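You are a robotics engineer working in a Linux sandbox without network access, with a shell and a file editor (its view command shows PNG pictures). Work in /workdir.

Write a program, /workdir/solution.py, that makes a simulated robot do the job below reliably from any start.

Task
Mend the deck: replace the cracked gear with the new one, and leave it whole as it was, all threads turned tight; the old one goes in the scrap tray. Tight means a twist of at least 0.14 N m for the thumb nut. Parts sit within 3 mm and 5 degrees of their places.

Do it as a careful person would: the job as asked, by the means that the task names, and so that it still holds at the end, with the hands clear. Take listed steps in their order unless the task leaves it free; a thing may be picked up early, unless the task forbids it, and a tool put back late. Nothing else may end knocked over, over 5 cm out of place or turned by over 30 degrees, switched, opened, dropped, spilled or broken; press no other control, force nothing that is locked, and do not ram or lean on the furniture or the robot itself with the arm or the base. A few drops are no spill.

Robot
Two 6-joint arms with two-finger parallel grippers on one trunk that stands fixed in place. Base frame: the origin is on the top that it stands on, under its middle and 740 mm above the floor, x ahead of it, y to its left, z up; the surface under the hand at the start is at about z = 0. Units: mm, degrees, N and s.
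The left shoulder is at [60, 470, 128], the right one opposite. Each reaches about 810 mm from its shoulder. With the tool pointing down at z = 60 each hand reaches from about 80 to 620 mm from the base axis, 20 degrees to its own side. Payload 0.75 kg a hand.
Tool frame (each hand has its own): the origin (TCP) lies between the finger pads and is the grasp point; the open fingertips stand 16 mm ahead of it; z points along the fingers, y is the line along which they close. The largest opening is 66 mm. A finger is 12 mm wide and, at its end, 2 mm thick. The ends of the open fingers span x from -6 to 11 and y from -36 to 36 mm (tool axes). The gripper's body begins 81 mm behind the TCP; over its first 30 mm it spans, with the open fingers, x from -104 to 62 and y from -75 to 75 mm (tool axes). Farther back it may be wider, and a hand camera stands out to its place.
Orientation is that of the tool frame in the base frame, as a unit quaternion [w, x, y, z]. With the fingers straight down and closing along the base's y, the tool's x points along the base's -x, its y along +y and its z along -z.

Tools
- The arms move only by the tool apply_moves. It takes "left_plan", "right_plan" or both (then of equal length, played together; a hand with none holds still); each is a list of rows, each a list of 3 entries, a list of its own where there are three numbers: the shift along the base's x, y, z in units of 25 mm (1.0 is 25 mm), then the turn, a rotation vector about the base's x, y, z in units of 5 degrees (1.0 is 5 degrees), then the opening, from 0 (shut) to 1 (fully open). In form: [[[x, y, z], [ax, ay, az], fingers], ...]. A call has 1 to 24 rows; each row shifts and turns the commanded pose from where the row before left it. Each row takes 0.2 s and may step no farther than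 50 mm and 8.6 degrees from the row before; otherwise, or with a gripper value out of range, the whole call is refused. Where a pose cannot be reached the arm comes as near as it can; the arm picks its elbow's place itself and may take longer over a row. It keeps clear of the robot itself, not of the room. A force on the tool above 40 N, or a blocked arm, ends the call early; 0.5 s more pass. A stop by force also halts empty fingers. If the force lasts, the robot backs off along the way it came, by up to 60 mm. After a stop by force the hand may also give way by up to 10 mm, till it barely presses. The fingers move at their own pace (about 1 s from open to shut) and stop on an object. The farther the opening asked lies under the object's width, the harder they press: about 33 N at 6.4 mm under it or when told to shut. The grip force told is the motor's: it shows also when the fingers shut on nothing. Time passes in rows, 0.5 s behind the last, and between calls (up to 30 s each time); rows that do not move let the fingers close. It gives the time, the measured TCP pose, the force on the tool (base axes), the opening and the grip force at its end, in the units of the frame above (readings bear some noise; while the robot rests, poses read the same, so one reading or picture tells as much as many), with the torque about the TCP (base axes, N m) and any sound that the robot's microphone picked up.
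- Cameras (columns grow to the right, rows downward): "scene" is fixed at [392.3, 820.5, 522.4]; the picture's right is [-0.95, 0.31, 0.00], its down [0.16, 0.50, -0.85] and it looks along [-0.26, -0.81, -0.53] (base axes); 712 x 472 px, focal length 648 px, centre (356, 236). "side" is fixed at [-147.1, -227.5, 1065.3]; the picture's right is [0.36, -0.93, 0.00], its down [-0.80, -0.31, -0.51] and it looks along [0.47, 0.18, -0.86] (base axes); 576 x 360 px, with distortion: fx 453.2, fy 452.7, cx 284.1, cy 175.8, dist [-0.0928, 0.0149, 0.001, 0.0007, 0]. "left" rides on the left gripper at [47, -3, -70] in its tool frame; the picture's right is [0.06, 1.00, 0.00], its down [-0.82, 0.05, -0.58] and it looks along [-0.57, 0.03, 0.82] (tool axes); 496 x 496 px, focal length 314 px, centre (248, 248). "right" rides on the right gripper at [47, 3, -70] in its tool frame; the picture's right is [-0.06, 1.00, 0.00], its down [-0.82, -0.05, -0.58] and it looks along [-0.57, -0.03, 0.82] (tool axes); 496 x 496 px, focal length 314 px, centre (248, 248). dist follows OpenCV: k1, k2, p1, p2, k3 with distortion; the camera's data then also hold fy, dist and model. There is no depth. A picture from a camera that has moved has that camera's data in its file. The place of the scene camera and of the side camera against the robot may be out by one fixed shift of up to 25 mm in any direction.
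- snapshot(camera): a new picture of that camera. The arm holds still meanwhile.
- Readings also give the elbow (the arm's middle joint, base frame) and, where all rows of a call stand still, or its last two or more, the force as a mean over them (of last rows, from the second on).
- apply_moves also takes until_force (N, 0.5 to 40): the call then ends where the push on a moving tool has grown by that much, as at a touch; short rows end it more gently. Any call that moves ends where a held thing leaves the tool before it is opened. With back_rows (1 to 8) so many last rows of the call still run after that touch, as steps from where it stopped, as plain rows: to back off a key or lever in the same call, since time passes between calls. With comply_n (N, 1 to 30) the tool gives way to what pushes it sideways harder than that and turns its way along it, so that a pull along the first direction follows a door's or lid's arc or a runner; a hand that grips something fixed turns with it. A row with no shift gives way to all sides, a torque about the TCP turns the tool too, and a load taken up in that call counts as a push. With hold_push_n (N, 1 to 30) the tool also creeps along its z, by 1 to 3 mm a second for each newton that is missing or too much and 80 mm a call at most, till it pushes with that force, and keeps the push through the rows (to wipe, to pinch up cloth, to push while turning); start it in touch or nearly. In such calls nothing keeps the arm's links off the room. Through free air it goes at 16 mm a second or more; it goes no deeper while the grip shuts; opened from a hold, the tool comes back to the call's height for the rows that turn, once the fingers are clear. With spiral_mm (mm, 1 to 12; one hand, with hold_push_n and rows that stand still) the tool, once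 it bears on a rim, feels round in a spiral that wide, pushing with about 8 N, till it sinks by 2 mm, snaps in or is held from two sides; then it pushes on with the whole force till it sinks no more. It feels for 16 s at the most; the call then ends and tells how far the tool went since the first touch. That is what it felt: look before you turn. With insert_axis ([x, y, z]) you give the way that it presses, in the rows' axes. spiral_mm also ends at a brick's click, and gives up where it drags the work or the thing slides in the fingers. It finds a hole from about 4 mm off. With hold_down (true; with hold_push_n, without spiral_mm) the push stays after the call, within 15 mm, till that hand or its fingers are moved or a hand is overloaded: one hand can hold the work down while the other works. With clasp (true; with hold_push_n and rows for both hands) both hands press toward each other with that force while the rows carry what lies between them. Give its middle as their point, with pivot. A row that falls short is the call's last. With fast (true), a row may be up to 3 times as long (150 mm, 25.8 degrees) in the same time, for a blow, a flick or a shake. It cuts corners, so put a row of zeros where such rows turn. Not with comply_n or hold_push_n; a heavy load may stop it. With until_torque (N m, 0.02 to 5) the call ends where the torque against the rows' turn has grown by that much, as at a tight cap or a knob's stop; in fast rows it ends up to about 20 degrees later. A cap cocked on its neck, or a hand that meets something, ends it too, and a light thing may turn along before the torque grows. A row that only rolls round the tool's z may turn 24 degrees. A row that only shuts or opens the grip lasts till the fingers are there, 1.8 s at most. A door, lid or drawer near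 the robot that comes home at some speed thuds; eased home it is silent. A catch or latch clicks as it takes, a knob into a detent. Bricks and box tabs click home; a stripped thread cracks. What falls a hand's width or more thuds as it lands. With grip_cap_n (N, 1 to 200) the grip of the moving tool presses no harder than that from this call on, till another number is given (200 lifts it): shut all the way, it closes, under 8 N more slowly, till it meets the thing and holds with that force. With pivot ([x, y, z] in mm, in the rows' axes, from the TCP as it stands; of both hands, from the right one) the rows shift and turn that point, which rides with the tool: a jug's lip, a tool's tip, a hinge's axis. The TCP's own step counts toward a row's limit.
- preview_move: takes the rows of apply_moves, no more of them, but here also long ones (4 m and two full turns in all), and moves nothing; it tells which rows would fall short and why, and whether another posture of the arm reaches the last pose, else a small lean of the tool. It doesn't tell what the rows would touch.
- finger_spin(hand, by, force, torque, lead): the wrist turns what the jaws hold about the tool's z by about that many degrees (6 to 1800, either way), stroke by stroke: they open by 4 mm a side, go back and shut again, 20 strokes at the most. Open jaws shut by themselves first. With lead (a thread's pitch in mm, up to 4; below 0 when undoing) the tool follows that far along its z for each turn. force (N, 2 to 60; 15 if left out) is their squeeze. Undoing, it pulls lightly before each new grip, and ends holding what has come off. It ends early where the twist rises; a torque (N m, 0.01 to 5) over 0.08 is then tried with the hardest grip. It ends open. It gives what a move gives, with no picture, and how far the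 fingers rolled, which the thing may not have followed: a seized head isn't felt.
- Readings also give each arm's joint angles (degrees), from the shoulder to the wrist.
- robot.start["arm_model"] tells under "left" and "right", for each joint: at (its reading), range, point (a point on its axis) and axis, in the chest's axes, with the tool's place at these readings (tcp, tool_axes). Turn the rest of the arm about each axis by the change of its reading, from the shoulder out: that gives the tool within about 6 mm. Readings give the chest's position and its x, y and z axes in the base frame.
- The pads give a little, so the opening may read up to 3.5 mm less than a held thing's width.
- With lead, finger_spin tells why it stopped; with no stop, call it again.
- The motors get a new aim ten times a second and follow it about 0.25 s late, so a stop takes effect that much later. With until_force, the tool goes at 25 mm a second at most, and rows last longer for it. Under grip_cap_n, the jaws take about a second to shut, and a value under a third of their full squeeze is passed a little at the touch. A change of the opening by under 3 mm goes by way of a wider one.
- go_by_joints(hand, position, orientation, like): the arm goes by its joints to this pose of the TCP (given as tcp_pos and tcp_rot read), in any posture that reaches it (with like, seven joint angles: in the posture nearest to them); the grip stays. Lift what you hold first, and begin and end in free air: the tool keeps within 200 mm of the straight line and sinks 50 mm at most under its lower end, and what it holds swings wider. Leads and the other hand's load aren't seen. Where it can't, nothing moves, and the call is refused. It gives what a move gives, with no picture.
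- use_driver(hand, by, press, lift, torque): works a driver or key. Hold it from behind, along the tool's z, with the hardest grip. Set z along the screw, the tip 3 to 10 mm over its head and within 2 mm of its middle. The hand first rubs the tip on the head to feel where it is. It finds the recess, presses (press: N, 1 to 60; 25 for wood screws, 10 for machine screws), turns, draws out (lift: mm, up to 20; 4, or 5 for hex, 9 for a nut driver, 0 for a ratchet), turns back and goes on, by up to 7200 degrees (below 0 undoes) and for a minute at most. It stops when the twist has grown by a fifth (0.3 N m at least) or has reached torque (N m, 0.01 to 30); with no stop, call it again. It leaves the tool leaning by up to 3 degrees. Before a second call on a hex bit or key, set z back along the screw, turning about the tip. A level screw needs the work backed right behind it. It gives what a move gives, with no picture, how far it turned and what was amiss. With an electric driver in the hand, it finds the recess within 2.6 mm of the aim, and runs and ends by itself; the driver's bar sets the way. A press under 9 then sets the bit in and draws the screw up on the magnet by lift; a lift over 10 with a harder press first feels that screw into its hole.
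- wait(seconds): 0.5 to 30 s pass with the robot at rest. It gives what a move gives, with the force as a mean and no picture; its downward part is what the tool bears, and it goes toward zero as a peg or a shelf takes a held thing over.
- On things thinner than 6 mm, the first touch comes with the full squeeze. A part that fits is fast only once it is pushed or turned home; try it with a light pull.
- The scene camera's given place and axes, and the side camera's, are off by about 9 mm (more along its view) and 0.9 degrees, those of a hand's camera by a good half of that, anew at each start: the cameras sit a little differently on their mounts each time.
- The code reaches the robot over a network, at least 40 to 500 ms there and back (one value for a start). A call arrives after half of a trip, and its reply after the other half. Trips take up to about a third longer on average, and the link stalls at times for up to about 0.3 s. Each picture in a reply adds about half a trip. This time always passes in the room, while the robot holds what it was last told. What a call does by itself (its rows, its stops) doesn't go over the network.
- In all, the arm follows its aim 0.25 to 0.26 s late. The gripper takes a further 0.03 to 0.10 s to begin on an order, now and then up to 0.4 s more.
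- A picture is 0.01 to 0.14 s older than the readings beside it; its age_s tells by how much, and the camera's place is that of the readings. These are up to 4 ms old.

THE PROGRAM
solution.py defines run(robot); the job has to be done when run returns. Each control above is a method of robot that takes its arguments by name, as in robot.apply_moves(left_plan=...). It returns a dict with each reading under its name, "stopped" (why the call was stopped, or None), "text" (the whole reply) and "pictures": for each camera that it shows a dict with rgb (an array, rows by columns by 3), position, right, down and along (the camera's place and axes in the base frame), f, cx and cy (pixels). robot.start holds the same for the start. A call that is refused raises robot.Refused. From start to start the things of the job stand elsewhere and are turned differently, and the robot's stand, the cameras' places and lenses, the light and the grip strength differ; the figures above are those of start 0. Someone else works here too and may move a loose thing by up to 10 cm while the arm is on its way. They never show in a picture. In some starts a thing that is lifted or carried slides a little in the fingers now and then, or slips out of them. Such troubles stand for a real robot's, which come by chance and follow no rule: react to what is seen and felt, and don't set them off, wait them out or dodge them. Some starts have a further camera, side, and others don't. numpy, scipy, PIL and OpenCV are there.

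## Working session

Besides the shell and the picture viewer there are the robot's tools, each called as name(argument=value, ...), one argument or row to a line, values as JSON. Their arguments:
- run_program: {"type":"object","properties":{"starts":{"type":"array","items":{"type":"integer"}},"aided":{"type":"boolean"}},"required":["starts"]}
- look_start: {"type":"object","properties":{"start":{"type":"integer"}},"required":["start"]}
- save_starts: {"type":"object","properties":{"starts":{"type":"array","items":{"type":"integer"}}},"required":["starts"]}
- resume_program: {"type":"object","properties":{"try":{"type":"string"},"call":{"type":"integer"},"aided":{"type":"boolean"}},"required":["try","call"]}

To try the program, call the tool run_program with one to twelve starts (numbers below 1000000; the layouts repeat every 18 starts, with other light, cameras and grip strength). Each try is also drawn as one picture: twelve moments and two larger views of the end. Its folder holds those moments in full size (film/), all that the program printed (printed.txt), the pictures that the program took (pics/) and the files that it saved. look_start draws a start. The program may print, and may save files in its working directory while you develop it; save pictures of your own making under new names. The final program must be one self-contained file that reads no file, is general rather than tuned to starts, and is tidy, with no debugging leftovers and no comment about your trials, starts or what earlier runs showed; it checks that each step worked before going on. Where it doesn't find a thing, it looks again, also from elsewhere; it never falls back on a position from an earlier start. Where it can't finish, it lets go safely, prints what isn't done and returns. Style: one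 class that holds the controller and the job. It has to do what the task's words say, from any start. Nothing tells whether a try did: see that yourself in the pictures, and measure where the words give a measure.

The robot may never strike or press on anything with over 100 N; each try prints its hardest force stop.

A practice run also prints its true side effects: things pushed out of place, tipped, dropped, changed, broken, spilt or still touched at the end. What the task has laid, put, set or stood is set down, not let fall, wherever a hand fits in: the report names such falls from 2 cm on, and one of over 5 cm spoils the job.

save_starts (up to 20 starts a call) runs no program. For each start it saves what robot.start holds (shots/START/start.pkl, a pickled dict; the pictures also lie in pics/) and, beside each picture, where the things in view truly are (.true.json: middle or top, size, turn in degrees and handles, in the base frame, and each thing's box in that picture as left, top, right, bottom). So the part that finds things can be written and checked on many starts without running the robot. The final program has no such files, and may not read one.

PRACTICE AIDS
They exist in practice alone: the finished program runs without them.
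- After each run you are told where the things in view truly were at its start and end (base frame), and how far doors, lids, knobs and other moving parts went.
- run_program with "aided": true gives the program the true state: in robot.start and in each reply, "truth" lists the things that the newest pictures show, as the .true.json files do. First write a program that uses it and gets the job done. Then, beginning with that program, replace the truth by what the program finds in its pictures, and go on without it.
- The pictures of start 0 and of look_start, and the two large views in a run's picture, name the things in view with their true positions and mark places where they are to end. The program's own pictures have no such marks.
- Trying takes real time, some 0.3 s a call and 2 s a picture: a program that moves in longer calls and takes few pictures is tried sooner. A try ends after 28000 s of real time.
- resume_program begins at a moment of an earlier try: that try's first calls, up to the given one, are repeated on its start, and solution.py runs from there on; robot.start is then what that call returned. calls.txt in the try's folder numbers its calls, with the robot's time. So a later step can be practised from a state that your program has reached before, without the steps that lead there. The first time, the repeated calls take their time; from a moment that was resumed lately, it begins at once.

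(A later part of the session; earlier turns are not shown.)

```bash
cd /workdir && cat p1_geom.py p2_models.py p4_arm.py
```

```text
"""Mend the tape deck: swap its cracked idler gear for the new one.

One arm does the job, guided by its own camera. The camera's place on the hand is measured
from the fingers' outline and the joints' offsets from pictures of the deck. Parts are located
by fitting edge models to the pictures. Units are mm and degrees; poses are 4 x 4 matrices.
"""
from types import SimpleNamespace

import cv2
import numpy as np
from scipy.spatial.transform import Rotation

inv, norm = np.linalg.inv, np.linalg.norm


# ---------------------------------------------------------------- geometry

def pose(R=None, p=(0, 0, 0)):
    T = np.eye(4)
    T[:3, 3] = p
    if R is not None:
        T[:3, :3] = R
    return T


def shift(x=0.0, y=0.0, z=0.0):
    return pose(None, (x, y, z))


def rot(v):
    return cv2.Rodrigues(np.radians(np.asarray(v, float)))[0]


def rotvec(T):
    return Rotation.from_matrix(T[:3, :3]).as_rotvec(degrees=True)


def nudge(v):
    """The pose given by a rotation vector and a shift."""
    return pose(rot(v[:3]), v[3:])


def apply(T, points):
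    return np.asarray(points, float) @ T[:3, :3].T + T[:3, 3]


def gap(T, goal):
    """The shift and the turn that lead from one pose to another, in the base's axes."""
    return np.r_[goal[:3, 3] - T[:3, 3], rotvec(goal[:3, :3] @ T[:3, :3].T)]


def wrap(angle):
    return (angle + 180) % 360 - 180


def heading(v):
    return np.degrees(np.arctan2(v[1], v[0]))


def unit(angle):
    return np.array([np.cos(np.radians(angle)), np.sin(np.radians(angle)), 0.0])


def standing(p, yaw=0.0):
    return pose(rot([0, 0, yaw]), p)


def yaw_of(T):
    return heading(T[:3, 0])


def level(T, z=None):
    """The pose without its tilt, and at height z if that is given."""
    return standing([*T[:2, 3], T[2, 3] if z is None else z], yaw_of(T))


FLIP = pose(np.diag([-1.0, 1.0, -1.0]))


def hand_pose(p, yaw, lean=(0, 0, 0)):
    """Fingers down with the camera looking toward yaw, then leant by a rotation vector."""
    return pose(rot(lean) @ rot([0, 0, yaw]), p) @ FLIP


def yaw_and_lean(T):
    axis = np.cross([0, 0, -1], T[:3, 2])
    lean = axis * np.degrees(np.arctan2(norm(axis), -T[2, 2])) / max(norm(axis), 1e-9)
    return heading(-rot(-lean) @ T[:3, 0]), lean


def minimise(misses, v, rounds=6):
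    """Gauss-Newton on scaled misses; the later rounds discount the large ones."""
    for k in range(rounds):
        miss = misses(v)
        J = np.transpose([(misses(v + 0.01 * step) - miss) / 0.01 for step in np.eye(len(v))])
        trust = 1 / (1 + (miss / 3) ** 2) if k > 1 else np.ones(len(miss))
        v = v - np.linalg.solve(J.T @ (J * trust[:, None]) + 1e-6 * np.eye(len(v)), J.T @ (trust * miss))
    return v


def forward(chain, q):
    """The tool's pose at these joint angles, and its Jacobian."""
    T, axes, points = np.eye(4), [], []
    for axis, point, angle in zip(chain.axes, chain.points, q - chain.at):
        axes.append(T[:3, :3] @ axis)
        points.append(apply(T, point))
        R = rot(axis * angle)
        T = T @ pose(R, point - R @ point)
    T = T @ chain.tool
    return T, np.vstack([np.radians(np.cross(axes, T[:3, 3] - points)).T, np.transpose(axes)])


def inverse(chain, goal, q):
    """The joint angles near q that bring the tool to the goal."""
    for _ in range(25):
        T, J = forward(chain, q)
        miss = gap(T, goal)
        if np.abs(miss).max() < 0.003:
            break
        step = np.linalg.solve(J.T @ J + 1e-4 * np.eye(6), J.T @ miss)
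        q = q + step * min(1, 20 / np.abs(step).max())
    return q


# ---------------------------------------------------------------- shapes of the things

# A tone weighs red, green and blue so that a shape is higher in it than what lies around it; ANY takes each change.
LIGHT = np.array([1.0, 1.0, 1.0]) / 3
DARK = -LIGHT
WARM = np.array([0.8, 0.2, -1.0])
RED = np.array([1.0, -1.0, 0.0])
ANY = np.zeros(3)

# Tints: the least and the most log(red / green) and log(blue / green), counted from those of the mat.
NEUTRAL_TINT = (0.12, -0.03), (0.34, 0.25)
YELLOW_TINT = (0.2, -2.0), (0.8, -0.15)
RED_TINT = (0.6, -0.3), (3.0, 0.3)


def ring(x, y, radius, count):
    a = np.arange(count) * 2 * np.pi / count
    return np.c_[x + radius * np.cos(a), y + radius * np.sin(a)], np.cos(np.pi / count)


def slab(x0, x1, y0, y1, radius, counts):
    """A rectangle with round corners, its sides cut into so many pieces."""
    centres = np.array([(x1, y1), (x0, y1), (x0, y0), (x1, y0)]) + radius * np.array([(-1, -1), (1, -1), (1, 1), (-1, 1)])
    outline = []
    for k in range(4):
        a = np.radians(90 * k + np.linspace(0, 90, 4 if radius > 1 else 2))
        arc = radius * np.c_[np.cos(a), np.sin(a)]
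        side = np.linspace(centres[k], centres[(k + 1) % 4], counts[k % 2] + 1)[1:-1]
        outline += [centres[k] + arc, side + arc[-1]]
    return np.vstack(outline), 1.0


def prism(shape, z0, z1, far=None, near=None, foot=None, solid=True, weight=1.0, teeth=0.0):
    """An upright convex prism, with the tones of its top rim's far and near part and of its foot."""
    outline, inset = shape
    side = np.roll(outline, -1, 0) - outline
    length = norm(side, axis=1)
    along = side / length[:, None]
    normal = np.c_[along[:, 1], -along[:, 0]]
    centre = outline.mean(0)
    middle = centre + (outline + side / 2 - centre) / inset
    return SimpleNamespace(middle=middle, along=along, normal=normal, length=length, z0=z0, z1=z1,
                           offset=(middle * normal).sum(1), tones=(far, near, foot), solid=solid, weight=weight,
                           teeth=teeth)


def hole(x, y, radius, z, tone=DARK):
    return prism(ring(x, y, radius, 12), z - 1, z, tone, tone, solid=False)


def moved(parts, x, z):
    """The same prisms shifted along x and z."""
    return [SimpleNamespace(**{**vars(p), "middle": p.middle + [x, 0], "offset": p.offset + x * p.normal[:, 0],
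                               "z0": p.z0 + z, "z1": p.z1 + z}) for p in parts]


# The deck's frame: origin on the bench under the gear's shaft, x along the bridge, y toward the reels.
STUD_X = 52.0
PLATE_Z, GEAR_Z, BRIDGE_Z, NUT_Z = 28.9, 33.0, 50.0, 59.0
SHAFT_TOP, STUD_TOP = 54.0, 67.0
DECK = [
    prism(slab(-81.1, 81.1, -43.9, 72.15, 4, (36, 26)), 27, PLATE_Z, LIGHT, LIGHT),     # plate
    prism(slab(-85.2, 85.2, -48.0, 76.2, 6, (24, 18)), 2, 24.1, DARK),                  # case
    prism(slab(-75.9, -48.35, 22.4, 59.85, 0.05, (7, 9)), PLATE_Z, 30.6, WARM, WARM),   # circuit board
    prism(slab(51.5, 73.7, 34.4, 49.8, 0.05, (6, 4)), PLATE_Z, 40.45, DARK),            # counter
    prism(ring(30, 62.05, 6.2, 12), 31, 38.9, DARK),                                    # pinch roller
    prism(slab(-9, 9, 56, 68, 3, (1, 1)), PLATE_Z, 39),                                 # heads
    prism(slab(-32, -20, 57, 67, 3, (1, 1)), PLATE_Z, 38),
    prism(ring(18, -21, 5.75, 16), 31, 37.1, WARM),                                     # motor pulley
    *(prism(ring(x, 30.1, 15.95, 32), 33, 37.5, DARK, weight=0.2, teeth=2.3) for x in (-21.25, 21.25)),
    *(prism(ring(x, y, 3.5, 8), PLATE_Z, 39) for x, y in ((-55, 52), (-69, 29), (-69, 52))),
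    *(prism(ring(x, 0, 5, 8), PLATE_Z, BRIDGE_Z) for x in (-STUD_X, STUD_X)),           # pillars
    *(prism(ring(x, 0, 2.5, 8), BRIDGE_Z, STUD_TOP) for x in (-STUD_X, STUD_X)),
]
NUT = [prism(ring(0, 0, 9.55, 32), 4, 12, ANY, ANY, ANY), hole(0, 0, 2.68, 12, ANY)]
BRIDGE = [prism(slab(-62, 62, -9, 9, 6, (20, 1)), 0, 9, ANY), hole(0, 0, 2.3, 9), hole(-STUD_X, 0, 2.8, 9, ANY), hole(STUD_X, 0, 2.8, 9, ANY)]
NEW_GEAR = [prism(ring(0, 0, 20, 40), 0, 5, LIGHT, LIGHT, teeth=2.3), prism(ring(0, 0, 7.5, 16), 5, 16), hole(0, 0, 2.2, 16)]
OLD_GEAR = [prism(ring(0, 0, 20, 40), 0, 5, ANY, teeth=2.3), prism(ring(0, 0, 7.5, 16), 5, 16), hole(0, 0, 2.2, 16)]
TRAY = [prism(slab(-40, 40, -50, 50, 5, (14, 18)), 0, 20, RED)]
TRAY_FLOOR = 4.0

# Straight edges of a finger's outline in the tool's frame, y from its inner face: ends, samples.
FINGER_EDGES = [((15.56, 17.63, -20), (8.28, 2, 15.82), 14),
                ((8.28, 0, 15.82), (-1.54, 0, 15.82), 6),
                ((-1.54, 0, 15.82), (-20, 5.18, -35), 20)]


# ---------------------------------------------------------------- the job

JOINTS = [0, 1, 3, 4, 5, 6]
DEAD_BAND = np.array([0.06, 0.55, 0.28, 0.22, 0.05, 0.05])    # a joint's command leads it by this much
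SAG = np.array([0, 0.115, 0.063, 0, 0, 0])                    # and by this much more for each mm of lift per degree
STIFFNESS = np.array([0.8, 2.7, 3.8, 0.7, 1.7, 0.13])         # N m per degree
WRIST_REACH, TOOL_LENGTH = 596.0, 200.0
WRIST_TURN = 160.0
FULL_OPENING, TIP_AHEAD = 66.0, 15.8
TRAVEL_Z = 112.0
STILL, UP = np.zeros(6), np.eye(6)[2]

# The bench's map, and the places (distance and bearing from the shoulder) from which it is surveyed.
CELL = 4.0
MAP_X, MAP_Y = np.arange(-100, 700, CELL), np.arange(-300, 700, CELL)
MAP = np.dstack(np.meshgrid(MAP_X, MAP_Y, indexing="ij"))
SURVEY_Z = 320.0
SURVEY = [(150, 0), (140, -45), (130, -85), (330, -80), (440, -58), (340, -40)]

WORK_RADII = 162.0, 510.0   # between these distances from the shoulder the hand works well on the deck
LONGEST_SLIDE = 45.0
LOOSE_NUT_Z = 63.8          # where a nut rests on its stud before the thread takes
STROKE, PITCH, TIGHT = 235.0, 0.8, 0.14
ATTEMPTS = 6


def loose_part(name, shape, tint, grip_z=0.0, width=0.0, seat=None, entry=0.0, fitted=False, round=True):
    """A thing of the job.

    grip_z is the grasp point's height over its foot, seat its place on the deck,
    and entry the height at which its foot meets the pin that leads it there.
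    """
    return SimpleNamespace(name=name, shape=shape, tint=tint, grip_z=grip_z, width=width, seat=seat, entry=entry,
                           fitted=fitted, round=round, pose=None)


class DeckRepair:
    """The arm's controller and the steps of the repair."""

    def __init__(self, robot):
        self.robot = robot
        self.reading = robot.start
        self.mat = self.deck = self.held = self.in_hand = self.as_gripped = None
        self.clear = np.zeros(MAP.shape[:2], bool)
        self.nuts = [loose_part("thumb nut", NUT, YELLOW_TINT, 19.0, 18.8, shift(x, 0, NUT_Z), STUD_TOP, True)
                     for x in (-STUD_X, STUD_X)]
        self.bridge = loose_part("bridge", BRIDGE, NEUTRAL_TINT, 18.0, 17.3, shift(z=BRIDGE_Z), STUD_TOP, True, False)
        self.old_gear = loose_part("cracked gear", OLD_GEAR, YELLOW_TINT, 23.0, 13.7, shift(z=GEAR_Z), SHAFT_TOP, True)
        self.new_gear = loose_part("new gear", NEW_GEAR, NEUTRAL_TINT, 23.0, 13.7, shift(z=GEAR_Z), SHAFT_TOP)
        self.tray = loose_part("scrap tray", TRAY, RED_TINT, round=False)
        self.parts = [*self.nuts, self.bridge, self.old_gear, self.new_gear, self.tray]

    # ------------------------------------------------------------ the arm

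    def use(self, side):
        """Make this arm the one that all further moves and pictures refer to."""
        start = self.robot.start
        model, chest = start["arm_model"][side], np.round(start["chest position"])
        axes = np.array(model["axis"])[JOINTS]
        tool = pose(Rotation.from_matrix(np.transpose(model["tool_axes"])).as_matrix(), model["tcp"] + chest)
        self.chain = SimpleNamespace(axes=axes / norm(axes, axis=1)[:, None], at=np.array(model["at"])[JOINTS],
                                     points=np.array(model["point"])[JOINTS] + chest, tool=tool)
        self.side, self.shoulder = side, self.chain.points[1]
        self.given_mount = inv(tool) @ camera_pose(start["pictures"][side])
        self.mount = self.given_mount
        self.offsets, self.slack = np.zeros(6), np.zeros(6)
        self.opening, self.roll_axis = FULL_OPENING, -UP[:3]
        self.q = self.read_joints()

    def read(self, name):
        return np.array(self.reading[f"{self.side}_{name}"], float)

    def read_joints(self):
        """The joint angles, refined by the finer reading of the tool's pose."""
        q = self.read("joint angles")[JOINTS]
        T, J = forward(self.chain, q)
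        told = pose(Rotation.from_quat(np.roll(self.read("tcp_rot"), -1)).as_matrix(), self.read("tcp_pos"))
        weights = 1 / np.repeat([0.1, 0.06], 3) ** 2
        return q + np.linalg.solve(J.T @ (J * weights[:, None]) + np.eye(6) / 0.04 ** 2, J.T @ (weights * gap(T, told)))

    @property
    def tool(self):
        """Where the tool truly is."""
        return forward(self.chain, self.q + self.offsets)[0]

    def bearing(self, T):
        return heading(T[:2, 3] - self.shoulder[:2])

    def radius(self, T):
        return norm(T[:2, 3] - self.shoulder[:2])

    def within_reach(self, T):
        """The pose, leant away from the shoulder by as little as brings the wrist within reach."""
        axis = -unit(self.bearing(T) + 90)
        for angle in np.arange(0, 60, 0.2):
            leant = pose(rot(axis * angle) @ T[:3, :3], T[:3, 3])
            if norm(apply(leant, [0, 0, -TOOL_LENGTH]) - self.shoulder) <= WRIST_REACH:
                break
        return leant

    def path(self, start, goal, pace):
        """Poses on the straight way to the goal, turning so that the wrist never passes its stop."""
        ends = []
        for T in (start, goal):
            yaw, lean = yaw_and_lean(T)
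            ends.append(np.r_[T[:3, 3], self.bearing(T) + wrap(yaw - self.bearing(T)), lean])
        way = ends[1] - ends[0]
        count = int(max(1, np.ceil(norm(way[:3]) / pace), np.ceil(norm(way[3:]) / 7.8)))
        return [self.within_reach(hand_pose(v[:3], v[3], v[4:])) for v in np.linspace(*ends, count + 1)[1:]]

    def call(self, control, **arguments):
        self.reading = getattr(self.robot, control)(**arguments)
        self.q = self.read_joints()
        if self.reading["stopped"]:
            self.slack, self.roll_axis = np.zeros(6), forward(self.chain, self.q)[0][:3, 2]
        if self.held and not self.holds(self.held):
            part, self.held = self.held, None
            part.pose = level(self.tool @ self.in_hand, 0)
            raise RuntimeError(f"the {part.name} slipped out of the fingers")
        return self.reading

    def holds(self, part):
        return abs(self.read("gripper_width") - part.width) < 3

    def row(self, step):
        return [(step[:3] / 25).tolist(), (step[3:] / 5).tolist(), self.opening / FULL_OPENING]

    def rows(self, step, longest=8.5):
        """The rows that shift and turn the command by this step."""
        count = int(np.ceil(max(norm(step[:3]) / 49, norm(step[3:]) / longest, 1e-6)))
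        self.roll_axis = rot(step[3:]) @ self.roll_axis
        return [self.row(step / count)] * count

    def roll_rows(self, angle, longest=23.6):
        """The rows that turn the wrist alone; positive is anticlockwise as seen from above."""
        return self.rows(np.r_[0, 0, 0, -self.roll_axis * angle], longest)

    def finger_rows(self, opening):
        self.opening = opening
        return self.rows(STILL)

    def play(self, rows):
        for k in range(0, len(rows), 24):
            reply = self.call("apply_moves", **{self.side + "_plan": rows[k:k + 24]})
            if reply["stopped"]:
                raise RuntimeError(f"the arm was stopped ({reply['stopped'].split(';')[0]})")

    def step(self, steps):
        self.play([row for step in steps for row in self.rows(step)])

    def command_for(self, q, slack):
        """The commanded pose under which the soft joints come to rest at these angles."""
        return forward(self.chain, q + slack + SAG * forward(self.chain, q)[1][2])[0]

    def lean_on(self, force):
        """The command's step under which a tool that is held fast pushes with this force, and no other."""
        J = forward(self.chain, self.q)[1]
        return J @ (np.degrees(J[:3]).T @ force / 1000 / STIFFNESS)

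    def steps_along(self, poses):
        """The command's steps that lead the tool along these poses, and the joints' aims at the end."""
        q, slack = self.q, self.slack
        aims = [self.command_for(q, slack)]
        for T in poses:
            ahead = inverse(self.chain, T, q + self.offsets) - self.offsets
            slack = np.where(np.abs(ahead - q) > 0.03, np.sign(ahead - q) * DEAD_BAND, slack)
            q = ahead
            aims.append(self.command_for(q, slack))
        return [gap(a, b) for a, b in zip(aims, aims[1:])], q + slack

    def follow(self, poses):
        """Send the tool along these poses."""
        steps, aims = self.steps_along(poses)
        self.step(steps + [STILL])
        self.slack = np.clip(aims - self.q, -DEAD_BAND, DEAD_BAND)

    def move(self, goal, pace=20.0):
        self.follow(self.path(self.tool, goal, pace))

    def way_over(self, goal, height):
        """The poses that lead up to the height of travel and on to a place above the goal."""
        start, poses = self.tool, []
        if start[2, 3] < TRAVEL_Z - 6:
            poses = self.path(start, shift(z=TRAVEL_Z - start[2, 3]) @ start, 25)
        return poses + self.path(poses[-1] if poses else start, shift(z=height - goal[2, 3]) @ goal, 40)

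    def travel(self, goal, height=TRAVEL_Z):
        self.follow(self.way_over(goal, height))

    def can_reach(self, goal):
        """Whether the hand gets to this pose, and a little nearer to the shoulder, without meeting the robot."""
        way = self.way_over(goal, TRAVEL_Z)
        poses = way[::-5][::-1] + [self.within_reach(shift(*unit(self.bearing(goal)) * -k) @ goal) for k in (0, 5)]
        rows = [self.row(step) for step in self.steps_along(poses)[0]]
        return "fall short" not in self.robot.preview_move(**{self.side + "_plan": rows})["text"]

    def settle(self, goal, across=0.5, height=1.0, turn=0.8):
        """Close in on a pose from above, by small hops that always load the joints the same way."""
        goal = self.within_reach(goal)
        for k in range(12):
            miss = gap(self.tool, goal)
            if max(norm(miss[:2]) / across, abs(miss[2]) / height, norm(miss[3:5]) / 0.8, abs(miss[5]) / turn) < 1 + k ** 2 / 80:
                return
            self.step([miss * (0.8 if k < 2 else 0.6) + 8 * UP, STILL, -4 * UP, -4 * UP, STILL])
        raise RuntimeError("the hand didn't get to its place")

    def set_fingers(self, opening):
        self.play(self.finger_rows(min(opening, FULL_OPENING)))

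    @property
    def push(self):
        """How hard the tool presses down."""
        return self.read("wrist_force")[2]
```

```bash
cd /workdir && cat p5_see.py p6_job.py
```

```text
    # ------------------------------------------------------------ seeing

    def look(self):
        """A picture of the hand's camera, with the joint angles and the camera's true pose."""
        picture = self.robot.snapshot(camera=self.side)["pictures"][self.side]
        view = make_view(picture)
        self.q = view.q = inverse(self.chain, camera_pose(picture) @ inv(self.given_mount), self.q)
        view.opening = float(self.read("gripper_width"))
        self.place_view(view)
        return view

    def place_view(self, view):
        view.camera = forward(self.chain, view.q + self.offsets)[0] @ self.mount
        view.hidden = view.fingers = finger_shadow(view, self.mount, view.opening)
        if self.held:
            view.hidden = view.fingers | shape_shadow(view, inv(self.mount) @ self.in_hand, self.held.shape)

    def measure_mount(self, view):
        """Fit the fingers' outline; gives the camera's pose on the hand and the fit's quality."""
        bare = SimpleNamespace(**{**vars(view), "hidden": np.zeros_like(view.hidden)})
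        rows = finger_edges(view.opening)
        rows[:, :3], rows[:, 3:6] = apply(inv(self.given_mount), rows[:, :3]), rows[:, 3:6] @ self.given_mount[:3, :3]
        shifts = np.mgrid[-12:12.1:1, -12:12.1:1, -26:26.1:2].reshape(3, -1).T
        pixels = project(view, rows[:, :3] + shifts[:, None])
        along = project(view, rows[:, :3] + rows[:, 3:6]) - project(view, rows[:, :3])
        across = 4 * np.c_[-along[:, 1], along[:, 0]] / norm(along, axis=1)[:, None]
        light = np.log(view.image.mean(2) + 10)
        contrast = np.clip(sample(light, pixels + across) - sample(light, pixels - across), -0.7, 0.7)
        found = fit(bare, shift(*shifts[contrast.mean(1).argmax()]), lambda eye: rows, (8, 6, 3, 2), (0.4, 0.4, 0.4, 4, 4, 8))
        return self.given_mount @ inv(found.M), found.quality

    def learn_mat(self, views):
        tints = np.vstack([chroma(view.image)[~view.hidden & (view.image[..., 1] > 50)][::7] for view in views])
        self.mat = np.median(tints[(tints[:, 0] < -0.12) & (tints[:, 1] < 0)], axis=0)

    def is_mat(self, image):
        return (norm(chroma(image) - self.mat, axis=-1) < 0.11) & (image[..., 1] > 30)

    def has_tint(self, image, tint):
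        tints = chroma(image) - self.mat
        return ((tints > tint[0]) & (tints < tint[1])).all(-1)

    def map_bench(self, view):
        """Which cells of the map this picture shows, and which of them as bare mat."""
        image, seen = from_above(view, MAP_X, MAP_Y, 0)
        return seen, seen & self.is_mat(image)

    def note_bench(self, view, around):
        """Bring the map up to date near a place."""
        seen, mat = self.map_bench(view)
        self.clear = np.where(seen & (norm(MAP - around[:2, 3], axis=2) < 80), mat, self.clear)

    def deck_shape(self):
        return DECK + [prism for part in self.parts if part.fitted for prism in moved(part.shape, part.seat[0, 3], part.seat[2, 3])]

    def seek_deck(self, view):
        """Search a whole picture for the deck; the best fit, or None."""
        xs, ys = (view.camera[k, 3] + np.arange(-450, 451, 3.0) for k in (0, 1))
        image, seen = from_above(view, xs, ys, PLATE_Z)
        mat = self.is_mat(image) & seen
        if mat.sum() < 500:
            return None
        dark = seen & (image.max(2) < 0.65 * np.median(image[mat][:, 1]))
        matness, darkness = (seen * (2.0 * mask - 1) for mask in (mat, dark))
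        grid, guesses = square_grid(135, 3.0), []
        for yaw in range(0, 360, 8):
            x, y = grid @ unit(yaw)[:2], grid @ unit(yaw + 90)[:2]
            out = np.maximum(np.abs(x) - 85, np.abs(y - 14) - 62)
            reels, bare = np.hypot(np.abs(x) - 21, y - 30) < 15, (out < -8) & (y < -22)
            score = (share(matness, (out > 8) & (out < 24)) - share(matness, out < -3)
                     + (share(darkness, reels) - share(darkness, bare)) / 2)
            i, j = np.unravel_index(score.argmax(), score.shape)
            guesses.append((score[i, j], standing([xs[i], ys[j], 0], yaw)))
        best = max((fit_shape(view, inv(view.camera) @ guess, self.deck_shape(), (16, 12, 8, 6, 4, 3, 2, 2), (4, 4, 8, 15, 15, 15))
                    for _, guess in sorted(guesses, key=lambda guess: -guess[0])[:5]), key=lambda found: found.quality)
        return best if best.quality > 0.6 and best.count > 100 else None

    def fit_deck(self, view, slack=1.0):
        """Fit the deck near its last place; slack widens how far its tilt and height may differ."""
        guess, best = inv(view.camera) @ self.deck, None
        for reaches, turn, slide in (((4, 3, 2, 2), 0.5, 2), ((12, 8, 5, 3, 2, 2), 2, 6), ((30, 20, 12, 8, 5, 3, 2, 2), 4, 12)):
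            found = fit_shape(view, guess, self.deck_shape(), reaches, (0.1 * slack, 0.1 * slack, turn, slide, slide, 0.25 * slack))
            if best is None or found.quality > best.quality:
                best = found
            if best.quality > 0.8:
                break
        return best

    def calibrate(self, sightings, mount):
        """Find the joints' offsets and the camera's tilt that best explain these fits of the deck."""
        first = sightings[0][0].camera @ sightings[0][1].M
        middle = shift(z=45)
        spread = np.r_[0.01, 1.5, 1.5, 2.5, 2.5, 2.5, 0.3, 0.3, 0.3, 0.2, 0.2, 0.3]
        about_tips = inv(mount) @ shift(z=10)

        def unpack(v):
            deck = standing([*(first[:2, 3] + v[12:14]), 0], heading(first[:3, 0]) + v[14])
            return v[:6], mount @ about_tips @ nudge(v[6:12]) @ inv(about_tips), deck

        def misses(v):
            offsets, camera, deck = unpack(v)
            rows = [gap(deck @ middle, forward(self.chain, view.q + offsets)[0] @ camera @ found.M @ middle)
                    / np.hypot(np.roll(found.error, 3) * 2, np.repeat([0.3, 0.15], 3)) for view, found in sightings]
            return np.r_[np.ravel(rows), v[:12] / spread]

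        solved = minimise(misses, np.zeros(15))
        self.offsets, self.mount, self.deck = unpack(solved)
        return np.sqrt(np.mean(misses(solved) ** 2))

    def seek_part(self, view, part, near=None, reach=380):
        """Search a picture for a thing that lies on the mat; its pose and how well it matches, or None."""
        body = part.shape[0]
        size = norm(body.middle, axis=1).max()
        cell = float(np.clip(size / 10, 1.5 if reach < 200 else 2.0, 2.5 if part is self.bridge else 4.0))
        xs, ys = ((view.camera if near is None else near)[k, 3] + np.arange(-reach, reach, cell) for k in (0, 1))
        image, seen = from_above(view, xs, ys, body.z1)
        seen &= np.hypot(xs[:, None] - view.camera[0, 3], ys - view.camera[1, 3]) < 1.4 * view.camera[2, 3]
        like, mat = seen & self.has_tint(image, part.tint), seen & self.is_mat(image)
        grid, guesses, best = square_grid(size + 12, cell), [], None
        for yaw in (0,) if part.round else range(0, 180, 6):
            out = outside(body, yaw, grid)
            around = (out > 3) & (out < 11)
            score = share(like, out < -1) * share(mat, around) * (1 - share(like, around))
            for _ in range(3 if part.round else 1):
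                i, j = np.unravel_index(score.argmax(), score.shape)
                guesses.append((score[i, j], standing([xs[i], ys[j], 0], yaw)))
                score[np.hypot(xs[:, None] - xs[i], ys - ys[j]) < 20] = 0
        for score, guess in sorted(guesses, key=lambda guess: -guess[0])[:3]:
            found = fit_shape(view, inv(view.camera) @ guess, part.shape, (8, 5, 3, 2), (0.2, 0.2, 5, 4, 4, 2))
            found.pose, found.match = view.camera @ found.M, score * found.quality
            if score > 0.4 and found.quality > 0.7 and not self.is_other(part, found.pose) and (not best or found.match > best.match):
                best = found
        return best

    def is_other(self, part, T):
        """Whether a like thing is known to lie at this place."""
        return any(other is not part and other.shape is part.shape and other.pose is not None and not other.fitted
                   and norm(other.pose[:2, 3] - T[:2, 3]) < 15 for other in self.parts)

    def locate(self, view, part, guess, spread):
        """Fit a thing near a guess; its pose, or None."""
        for reaches in ((4, 3, 2, 2), (10, 6, 4, 3, 2), (20, 14, 8, 5, 3, 2)):
            found = fit_shape(view, inv(view.camera) @ guess, part.shape, reaches, spread)
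            if found.quality > 0.55 and found.count > 8:
                return view.camera @ found.M
        return None

    def track_deck(self, view):
        """The deck's pose in this picture, which also becomes its known place; None if it isn't there."""
        found = self.fit_deck(view)
        if found.quality < 0.5 or found.count < 25:
            return None
        self.deck = level(view.camera @ found.M, 0)
        return view.camera @ found.M

    def see_held(self, view):
        """Measure how the held part sits in the fingers, where it may slide and swing. False if it isn't seen there."""
        bare = SimpleNamespace(**{**vars(view), "hidden": view.fingers})
        pads = self.held.grip_z - TIP_AHEAD + 4
        shape, guess = moved(self.held.shape, 0, -pads), inv(self.mount) @ self.in_hand @ shift(z=pads)
        best = fit_shape(bare, guess, shape, (4, 3, 2, 2), (0.3, 3, 0.5, 1, 0.3, 0.3))
        for reaches in ((8, 5, 3, 2, 2), (24, 16, 10, 6, 4, 3, 2, 2)):
            found = fit_shape(bare, guess, shape, reaches, (0.5, 15, 0.5, 4, 0.3, 4))
            if found.quality > best.quality + 0.1:
                best = found
        if best.quality > 0.55:
            self.in_hand = self.mount @ best.M @ shift(z=-pads)
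        return best.quality > 0.55
    # ------------------------------------------------------------ finding things

    def survey(self):
        """Pictures of the bench from above."""
        views, self.opening = [], FULL_OPENING if not self.held else self.opening
        for radius, bearing in SURVEY:
            self.travel(hand_pose(self.shoulder + radius * unit(bearing), bearing), SURVEY_Z)
            views.append(self.look())
        return views

    def best_sighting(self, views, part):
        found = [found for found in (self.seek_part(view, part) for view in views) if found]
        return max(found, key=lambda found: found.match).pose if found else None

    def prepare(self):
        """Clear the right arm away, find the things and calibrate the left arm on the deck."""
        self.use("right")
        if self.tool[1, 3] > -300:
            self.move(hand_pose([270, -440, 300], 0), 40)
        self.use("left")
        views = self.survey()
        self.mount, quality = max((self.measure_mount(view) for view in views[:3]), key=lambda found: found[1])
        if quality < 0.75:
            raise RuntimeError("the camera doesn't show the fingers")
        mount = self.mount
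        for view in views:
            self.place_view(view)
        self.learn_mat(views)
        sightings = [(view, found) for view, found in ((view, self.seek_deck(view)) for view in views[1:]) if found]
        if not sightings:
            raise RuntimeError("the deck wasn't found")
        sightings = [max(sightings, key=lambda sighting: sighting[1].count)]
        self.calibrate(sightings, mount)
        for height, turn, lean in ((170, 0, 0), (130, 60, 0), (130, -60, 0), (135, 0, -15), (135, 0, 15)):
            yaw = self.bearing(self.deck) + turn
            self.move(hand_pose(self.deck[:3, 3] + [0, 0, height] - 25 * unit(yaw), yaw, lean * unit(yaw + 90)), 45)
            view = self.look()
            found = self.fit_deck(view, 12)
            if found.quality > 0.6:
                sightings.append((view, found))
                error = self.calibrate(sightings, mount)
        if len(sightings) < 4 or error > 2:
            raise RuntimeError("the deck wasn't seen well enough")
        for view in views:
            self.place_view(view)
            self.clear |= self.map_bench(view)[1]
        for part in (self.new_gear, self.tray):
            part.pose = self.best_sighting(views, part)
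        return views

    def find(self, part):
        """Bring the hand over a loose thing and see where it lies; if it isn't there, look from higher up."""
        for _ in range(4):
            if part.pose is not None:
                self.travel(self.hand_over(part, part.pose))
                view = self.look()
                found = self.seek_part(view, part, part.pose, 150)
                if found:
                    moved_by = norm(found.pose[:2, 3] - part.pose[:2, 3])
                    part.pose = self.nearest_turn(part, level(found.pose, part.pose[2, 3] if moved_by < 5 else None))
                    self.note_bench(view, part.pose)
                    if moved_by < 20:
                        return
                    continue
            found = self.best_sighting(self.survey(), part)
            if found is None:
                break
            part.pose = self.nearest_turn(part, found)
        raise RuntimeError(f"the {part.name} wasn't found")

    def nearest_turn(self, part, T):
        """Of the two poses that look alike, the one that is turned least from the thing's last pose."""
        flipped = part.pose is not None and abs(wrap(yaw_of(T) - yaw_of(part.pose))) > 90
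        return T @ standing([0, 0, 0], 180 * flipped)

    def see_deck(self):
        """Look at the deck, and at what the hand holds, from where the hand is; the deck's pose as seen from here."""
        view = self.look()
        if self.held and not self.see_held(view):
            raise RuntimeError(f"the {self.held.name} isn't seen in the fingers")
        deck = self.track_deck(view)
        if deck is None:
            raise RuntimeError("the deck was lost from sight")
        return deck

    def find_deck(self):
        """Look at the deck from high up; if it has been moved, search for it."""
        self.travel(hand_pose(self.deck[:3, 3], self.bearing(self.deck)), 170)
        view = self.look()
        if self.track_deck(view) is None:
            views = [view] + self.survey()
            sightings = [(view, found) for view, found in ((view, self.seek_deck(view)) for view in views) if found]
            if not sightings:
                raise RuntimeError("the deck wasn't found")
            view, found = max(sightings, key=lambda sighting: sighting[1].count)
            self.deck = level(view.camera @ found.M, 0)
            self.clear = np.any([self.map_bench(view)[1] for view in views], axis=0)

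    def on_seat(self, part):
        """Look whether a part sits in its place on the deck."""
        self.travel(hand_pose((self.deck @ part.seat)[:3, 3], self.view_yaw(self.deck @ part.seat)))
        view = self.look()
        deck = self.track_deck(view)
        if deck is None:
            raise RuntimeError("the deck was lost from sight")
        found = self.locate(view, part, deck @ part.seat, (1, 1, 0.5, 0.3, 0.3, 3))
< truncated lines 275-307 >
...the {part.name} lies out of reach")

    def free_place(self, part):
        """A bare place on the mat near the deck, with room for the hand."""
        radius = norm(MAP - self.shoulder[:2], axis=2)
        room = np.minimum(clearance(self.clear) - (0 if part.round else 35), 52)
        merit = (room + np.minimum(clearance(~self.tall_things()), 110) / 3 - norm(MAP - self.deck[:2, 3], axis=2) / 25
                 - np.maximum(np.abs(radius - 350) - 130, 0))
        cell = np.unravel_index(merit.argmax(), merit.shape)
        if room[cell] < 32:
            raise RuntimeError(f"there is no room to lay the {part.name} down")
        place = shift(*MAP[cell])
        return standing(place[:3, 3], self.bearing(place))

    def view_yaw(self, place):
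        """The hand's yaw over the deck from which its camera sees the most of it."""
        bearing = self.bearing(place)
        return bearing + np.clip(wrap(yaw_of(self.deck) + 90 - bearing), -WRIST_TURN + 20, WRIST_TURN - 20)

    def hand_on_deck(self, part, deck):
        """The hand's pose for gripping a part on its seat."""
        place = deck @ part.seat
        yaw = self.view_yaw(place) if part.round else self.bearing(place) + wrap(2 * (yaw_of(deck) - self.bearing(place))) / 2
        return hand_pose(apply(place, [0, 0, part.grip_z]), yaw)

    def hand_with_part(self, place):
        """The hand's pose that brings the held part's foot to a place on the deck."""
        if self.held.round:
            turned = hand_pose([0, 0, 0], self.view_yaw(place))
            return shift(*(place - turned @ self.in_hand)[:3, 3]) @ turned
        goal = place @ inv(self.in_hand)
        if abs(wrap(yaw_and_lean(goal)[0] - self.bearing(place))) > WRIST_TURN - 20:
            goal = place @ standing([0, 0, 0], 180) @ inv(self.in_hand)
        return goal

    # ------------------------------------------------------------ handling

    @property
    def foot_z(self):
        return (self.tool @ self.in_hand)[2, 3]

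    def shut_on(self, part):
        self.set_fingers(0)
        if not self.holds(part):
            raise RuntimeError(f"the fingers missed the {part.name}")

    def grip(self, part, place):
        """Shut the fingers on a part that stands at this pose."""
        self.shut_on(part)
        if part.round:
            place = standing(place[:3, 3], yaw_and_lean(self.tool)[0])
        self.held, self.in_hand = part, inv(self.tool) @ place
        self.in_hand[1, 3] = 0
        self.see_held(self.look())
        self.as_gripped = self.in_hand

    def release(self):
        part, self.held = self.held, None
        part.pose = level(self.tool @ self.in_hand)
        self.set_fingers(part.width + 10)

    def pick_up(self, part):
        """Take a part from the bench."""
        self.opening = part.width + 18
        self.find(part)
        goal = self.hand_over(part, part.pose)
        yaw = yaw_and_lean(goal)[0]
        self.travel(goal)
        for height in (25, 4):
            self.move(shift(z=height) @ goal)
            found = self.locate(self.look(), part, part.pose, (0.1, 0.1, 3, 4, 4, 0.1 if part.shape is NUT else 3))
            if found is None:
                raise RuntimeError(f"the {part.name} was lost from sight")
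            part.pose = level(found)
            if not part.round:
                yaw += wrap(2 * (yaw_of(found) - yaw)) / 2
            goal = hand_pose(found[:3, 3] + part.grip_z * UP[:3], yaw)
        self.settle(goal, 0.8)
        self.grip(part, part.pose)
        self.move(shift(z=15) @ self.tool, 5)

    def reach_onto_deck(self, part):
        """Bring the open fingers round a part on the deck; gives the deck's pose as last seen."""
        self.opening = part.width + 11
        self.travel(self.hand_on_deck(part, self.deck))
        self.move(shift(z=max(6, 60 - part.seat[2, 3])) @ self.hand_on_deck(part, self.see_deck()))
        deck = self.see_deck()
        self.move(shift(z=2) @ self.hand_on_deck(part, deck), 8)
        self.settle(self.hand_on_deck(part, deck), 0.7)
        return deck

    def take_out(self, part):
        """Draw a part straight up off its pin. False if it is held fast."""
        self.grip(part, self.reach_onto_deck(part) @ part.seat)
        part.fitted, start = False, self.tool
        for _ in range(12):
            if self.foot_z > part.entry + 3:
                return True
            if self.push < -8:
                break
            rise = self.tool[2, 3] - start[2, 3]
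            self.move(shift(z=rise + (4 if rise < 2 else 9)) @ start, 3)
        self.move(start, 4)
        self.release()
        part.fitted = True
        return False

    def lay_down(self):
        """Put the held part on a bare place of the mat."""
        part = self.held
        for _ in range(4):
            place = self.free_place(part)
            goal = self.hand_over(part, place)
            self.travel(goal)
            view = self.look()
            self.see_held(view)
            self.note_bench(view, place)
            if not (~self.clear & (outside(part.shape[0], yaw_of(place), MAP - place[:2, 3]) < 20)).any():
                break
        self.lower(goal, 0)
        for _ in range(4):
            if self.push < 4:
                self.step([-1.5 * UP, -1.5 * UP, STILL])
        self.release()
        self.clear &= outside(part.shape[0], yaw_of(part.pose), MAP - part.pose[:2, 3]) > 4

    def lower(self, goal, floor):
        """Lower the held part till its lowest point is at the floor's height."""
        body = self.held.shape[0]
        feet = np.c_[body.middle, np.zeros(len(body.middle))]
        for _ in range(2):
            goal = self.within_reach(goal)
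            goal = shift(z=floor - apply(goal @ self.in_hand, feet)[:, 2].min()) @ goal
        self.move(shift(z=14) @ goal)
        self.move(goal, 4)

    def scrap(self):
        """Lay the held gear in the tray, and look that it lies there."""
        self.find(self.tray)
        self.see_held(self.look())
        self.lower(self.hand_over(self.tray, self.tray.pose), self.tray.pose[2, 3] + TRAY_FLOOR)
        self.release()

    def insert(self):
        """Put the held part on its pin and let it down to its seat."""
        part = self.held
        mouth = shift(part.seat[0, 3], 0, part.entry)
        self.travel(self.hand_with_part(self.deck @ mouth))
        for _ in range(3):
            self.move(shift(z=8) @ self.hand_with_part(self.see_deck() @ mouth), 12)
            deck = self.see_deck()
            slid = gap(self.as_gripped, self.in_hand)
            if norm(slid[:3]) > 2.5 or norm(slid[3:]) > 6:
                break
            self.settle(shift(z=2.5) @ self.hand_with_part(deck @ mouth), 0.4, 1.0, 3 if part.round else 0.5)
            rim = (deck @ mouth)[2, 3]
            press = self.lean_on(-(5 if part.shape is NUT else 8) * UP[:3])
            self.step([(rim - 0.3 - self.foot_z) / 3 * UP] * 3 + [press / 5] * 5 + [STILL] * 2)
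            if self.foot_z < rim - min(3, (part.entry - part.seat[2, 3]) / 2):
                return self.push_home(deck @ part.seat, press)
            self.step([-press / 2] * 2 + [4 * UP] * 2 + [STILL])
        self.lay_down()
        raise RuntimeError(f"the {part.name} has to be gripped anew")

    def push_home(self, seat, press):
        """Take back the press that led the held part onto its pin, lower the part the rest of the way and let go."""
        steps = [(press[2] * UP - press) / 2] * 2 if self.foot_z > seat[2, 3] + 2 else [-press / 2]
        self.step(steps + [STILL])
        for _ in range(8):
            rest = self.foot_z - seat[2, 3]
            if rest < 1 or self.push > 9:
                break
            self.step([-min(rest + 1, 9) / 3 * UP] * 3 + [STILL])
        self.held.fitted = True
        self.release()

    # ------------------------------------------------------------ the thumb nuts

    def over_nut(self, nut, turn):
        """Bring the open fingers round a nut, their tips halfway between its top and the bridge; gives that pose."""
        def hand(deck):
            place = apply(deck, [nut.seat[0, 3], 0, (NUT_Z + nut.seat[2, 3] + 11) / 2 + TIP_AHEAD])
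            return hand_pose(place, self.bearing(deck @ nut.seat) + turn)

        self.opening = nut.width + 10
        if norm(gap(self.tool, hand(self.deck))) > 8:
            self.travel(hand(self.deck))
            self.move(shift(z=4) @ hand(self.see_deck()), 10)
        goal = hand(self.see_deck())
        self.settle(goal, 1.2, 1.8, 4)
        return goal

    def stroke(self, nut, angle, correction):
        """Shut the fingers, turn the nut, open and turn back; gives the twist at the end of the turn."""
        self.play(self.rows(correction) + self.finger_rows(0) + self.roll_rows(angle) + self.rows(STILL))
        twist, gripped = abs(self.read("wrist_torque")[2]), self.holds(nut)
        self.play(self.finger_rows(nut.width + 10) + self.roll_rows(-angle))
        if not gripped:
            raise RuntimeError("the fingers missed the thumb nut")
        nut.seat[2, 3] = np.clip(nut.seat[2, 3] + angle / 360 * PITCH, NUT_Z, LOOSE_NUT_Z)
        return twist

    def strokes(self, nut, angle, count):
        """Turn a nut stroke by stroke, anticlockwise for a positive angle; yields each stroke's twist."""
        goal = self.over_nut(nut, -np.sign(angle) * STROKE / 2)
        for k in range(count):
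            miss = gap(self.tool, goal)
            if k % 4 == 3 or norm(miss[:2]) > 2.5 or abs(miss[2]) > 3:
                goal = self.over_nut(nut, -np.sign(angle) * STROKE / 2)
                miss = gap(self.tool, goal)
            yield self.stroke(nut, angle, 0.7 * miss)

    def undo(self, nut):
        """Spin a nut till it comes off its stud, and lift it."""
        count = int(np.ceil((LOOSE_NUT_Z - nut.seat[2, 3]) / PITCH * 360 / STROKE))
        for _ in range(4):
            if count:
                list(self.strokes(nut, STROKE, count))
            if self.take_out(nut):
                return
            count = 3
        raise RuntimeError("a thumb nut doesn't come off")

    def tighten(self, nut):
        """Screw a nut down, and twist it as hard as the fingers can."""
        if not any(twist > 0.1 for twist in self.strokes(nut, -STROKE, 14)):
            raise RuntimeError("a thumb nut doesn't get tight")
        nut.seat[2, 3] = NUT_Z
        if max(self.strokes(nut, -45, 3)) < TIGHT:
            raise RuntimeError("a thumb nut isn't tight enough")
        if not self.on_seat(nut):
            raise RuntimeError("a thumb nut doesn't sit on the bridge")

    # ------------------------------------------------------------ the steps of the job

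    def make_room(self):
        """If the hand can't work well on the deck, draw it by its bridge a little way over bare mat."""
        def unease(way):
            radii = [self.radius(shift(*way) @ self.deck @ shift(x)) - spare for x, spare in ((-STUD_X, 0), (0, 12), (STUD_X, 0))]
            return 3 * max(0, WORK_RADII[0] - min(radii)) + max(0, max(radii) - WORK_RADII[1]) + norm(way) / 3

        def under(way, margin):
            return outside(DECK[1], yaw_of(self.deck), MAP - self.deck[:2, 3] - way) < margin

        taken = ~self.clear & ~under(0, 20)
        ways = square_grid(LONGEST_SLIDE, 3.0).reshape(-1, 2)
        way = next(way for way in sorted(ways[norm(ways, axis=1) <= LONGEST_SLIDE], key=unease) if not (taken & under(way, 12)).any())
        if norm(way) < 7:
            return
        self.reach_onto_deck(self.bridge)
        self.shut_on(self.bridge)
        start, lift = self.tool, self.lean_on(9 * UP[:3])
        goal, pulled = shift(*way) @ start, STILL
        self.step([lift / 2] * 2)
        for _ in range(3):
            rest = np.r_[gap(self.tool, goal)[:2], 0, 0, 0, 0]
            if norm(rest) > 3:
                self.step([rest / 12] * 12 + [STILL])
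                pulled = pulled + rest
        self.step([(gap(start, self.tool) * [1, 1, 0, 0, 0, 0] - pulled - lift) / 3] * 3 + [STILL])
        self.set_fingers(self.bridge.width + 11)
        self.deck = level(self.tool @ inv(start) @ self.deck, 0)
        self.travel(self.tool)
        self.see_deck()
        self.clear &= ~under(0, 4)

    def remove(self, part):
        """Take a part off the deck; the cracked gear goes into the tray, the others onto the mat."""
        if not self.held:
            if not (part.fitted or self.on_seat(part)):
                self.pick_up(part)
            elif part.shape is NUT:
                self.undo(part)
            elif not self.take_out(part):
                raise RuntimeError(f"the {part.name} doesn't come off")
        if part is self.old_gear:
            self.scrap()
        else:
            self.lay_down()

    def install(self, part):
        """Put a part on the deck and look that it sits there."""
        if not self.held:
            if self.troubled and self.on_seat(part):
                return
            self.pick_up(part)
        self.insert()
        if not self.on_seat(part):
            raise RuntimeError(f"the {part.name} doesn't sit in its place")

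    def recover(self):
        """Get the hand free and up, and see where the deck is."""
        if not self.held:
            self.set_fingers(self.read("gripper_width") + 10)
        self.move(shift(z=15) @ self.tool, 5)
        self.find_deck()

    def attempt(self, step, *arguments):
        """Do a step; after a trouble, get clear and try again."""
        for k in range(ATTEMPTS):
            self.troubled = k > 0
            try:
                if self.troubled:
                    self.recover()
                return step(*arguments)
            except RuntimeError as trouble:
                if k == ATTEMPTS - 1:
                    raise
                print(f"{trouble}: trying again")

    def run(self):
        first, second = self.nuts
        steps = [("finding the things", self.prepare), ("making room", self.make_room),
                 ("taking the first nut off", self.remove, first), ("taking the second nut off", self.remove, second),
                 ("taking the bridge off", self.remove, self.bridge), ("scrapping the cracked gear", self.remove, self.old_gear),
                 ("fitting the new gear", self.install, self.new_gear), ("fitting the bridge", self.install, self.bridge),
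                 ("putting the first nut on", self.install, first), ("tightening the first nut", self.tighten, first),
                 ("putting the second nut on", self.install, second), ("tightening the second nut", self.tighten, second)]
        try:
            while steps:
                self.attempt(*steps[0][1:])
                steps.pop(0)
            print("The deck is mended.")
        except (RuntimeError, self.robot.Refused) as trouble:
            print(f"Stopped because {trouble}. Not done: {', '.join(step[0] for step in steps)}.")
        self.travel(self.tool, 200)


def run(robot):
    DeckRepair(robot).run()
```

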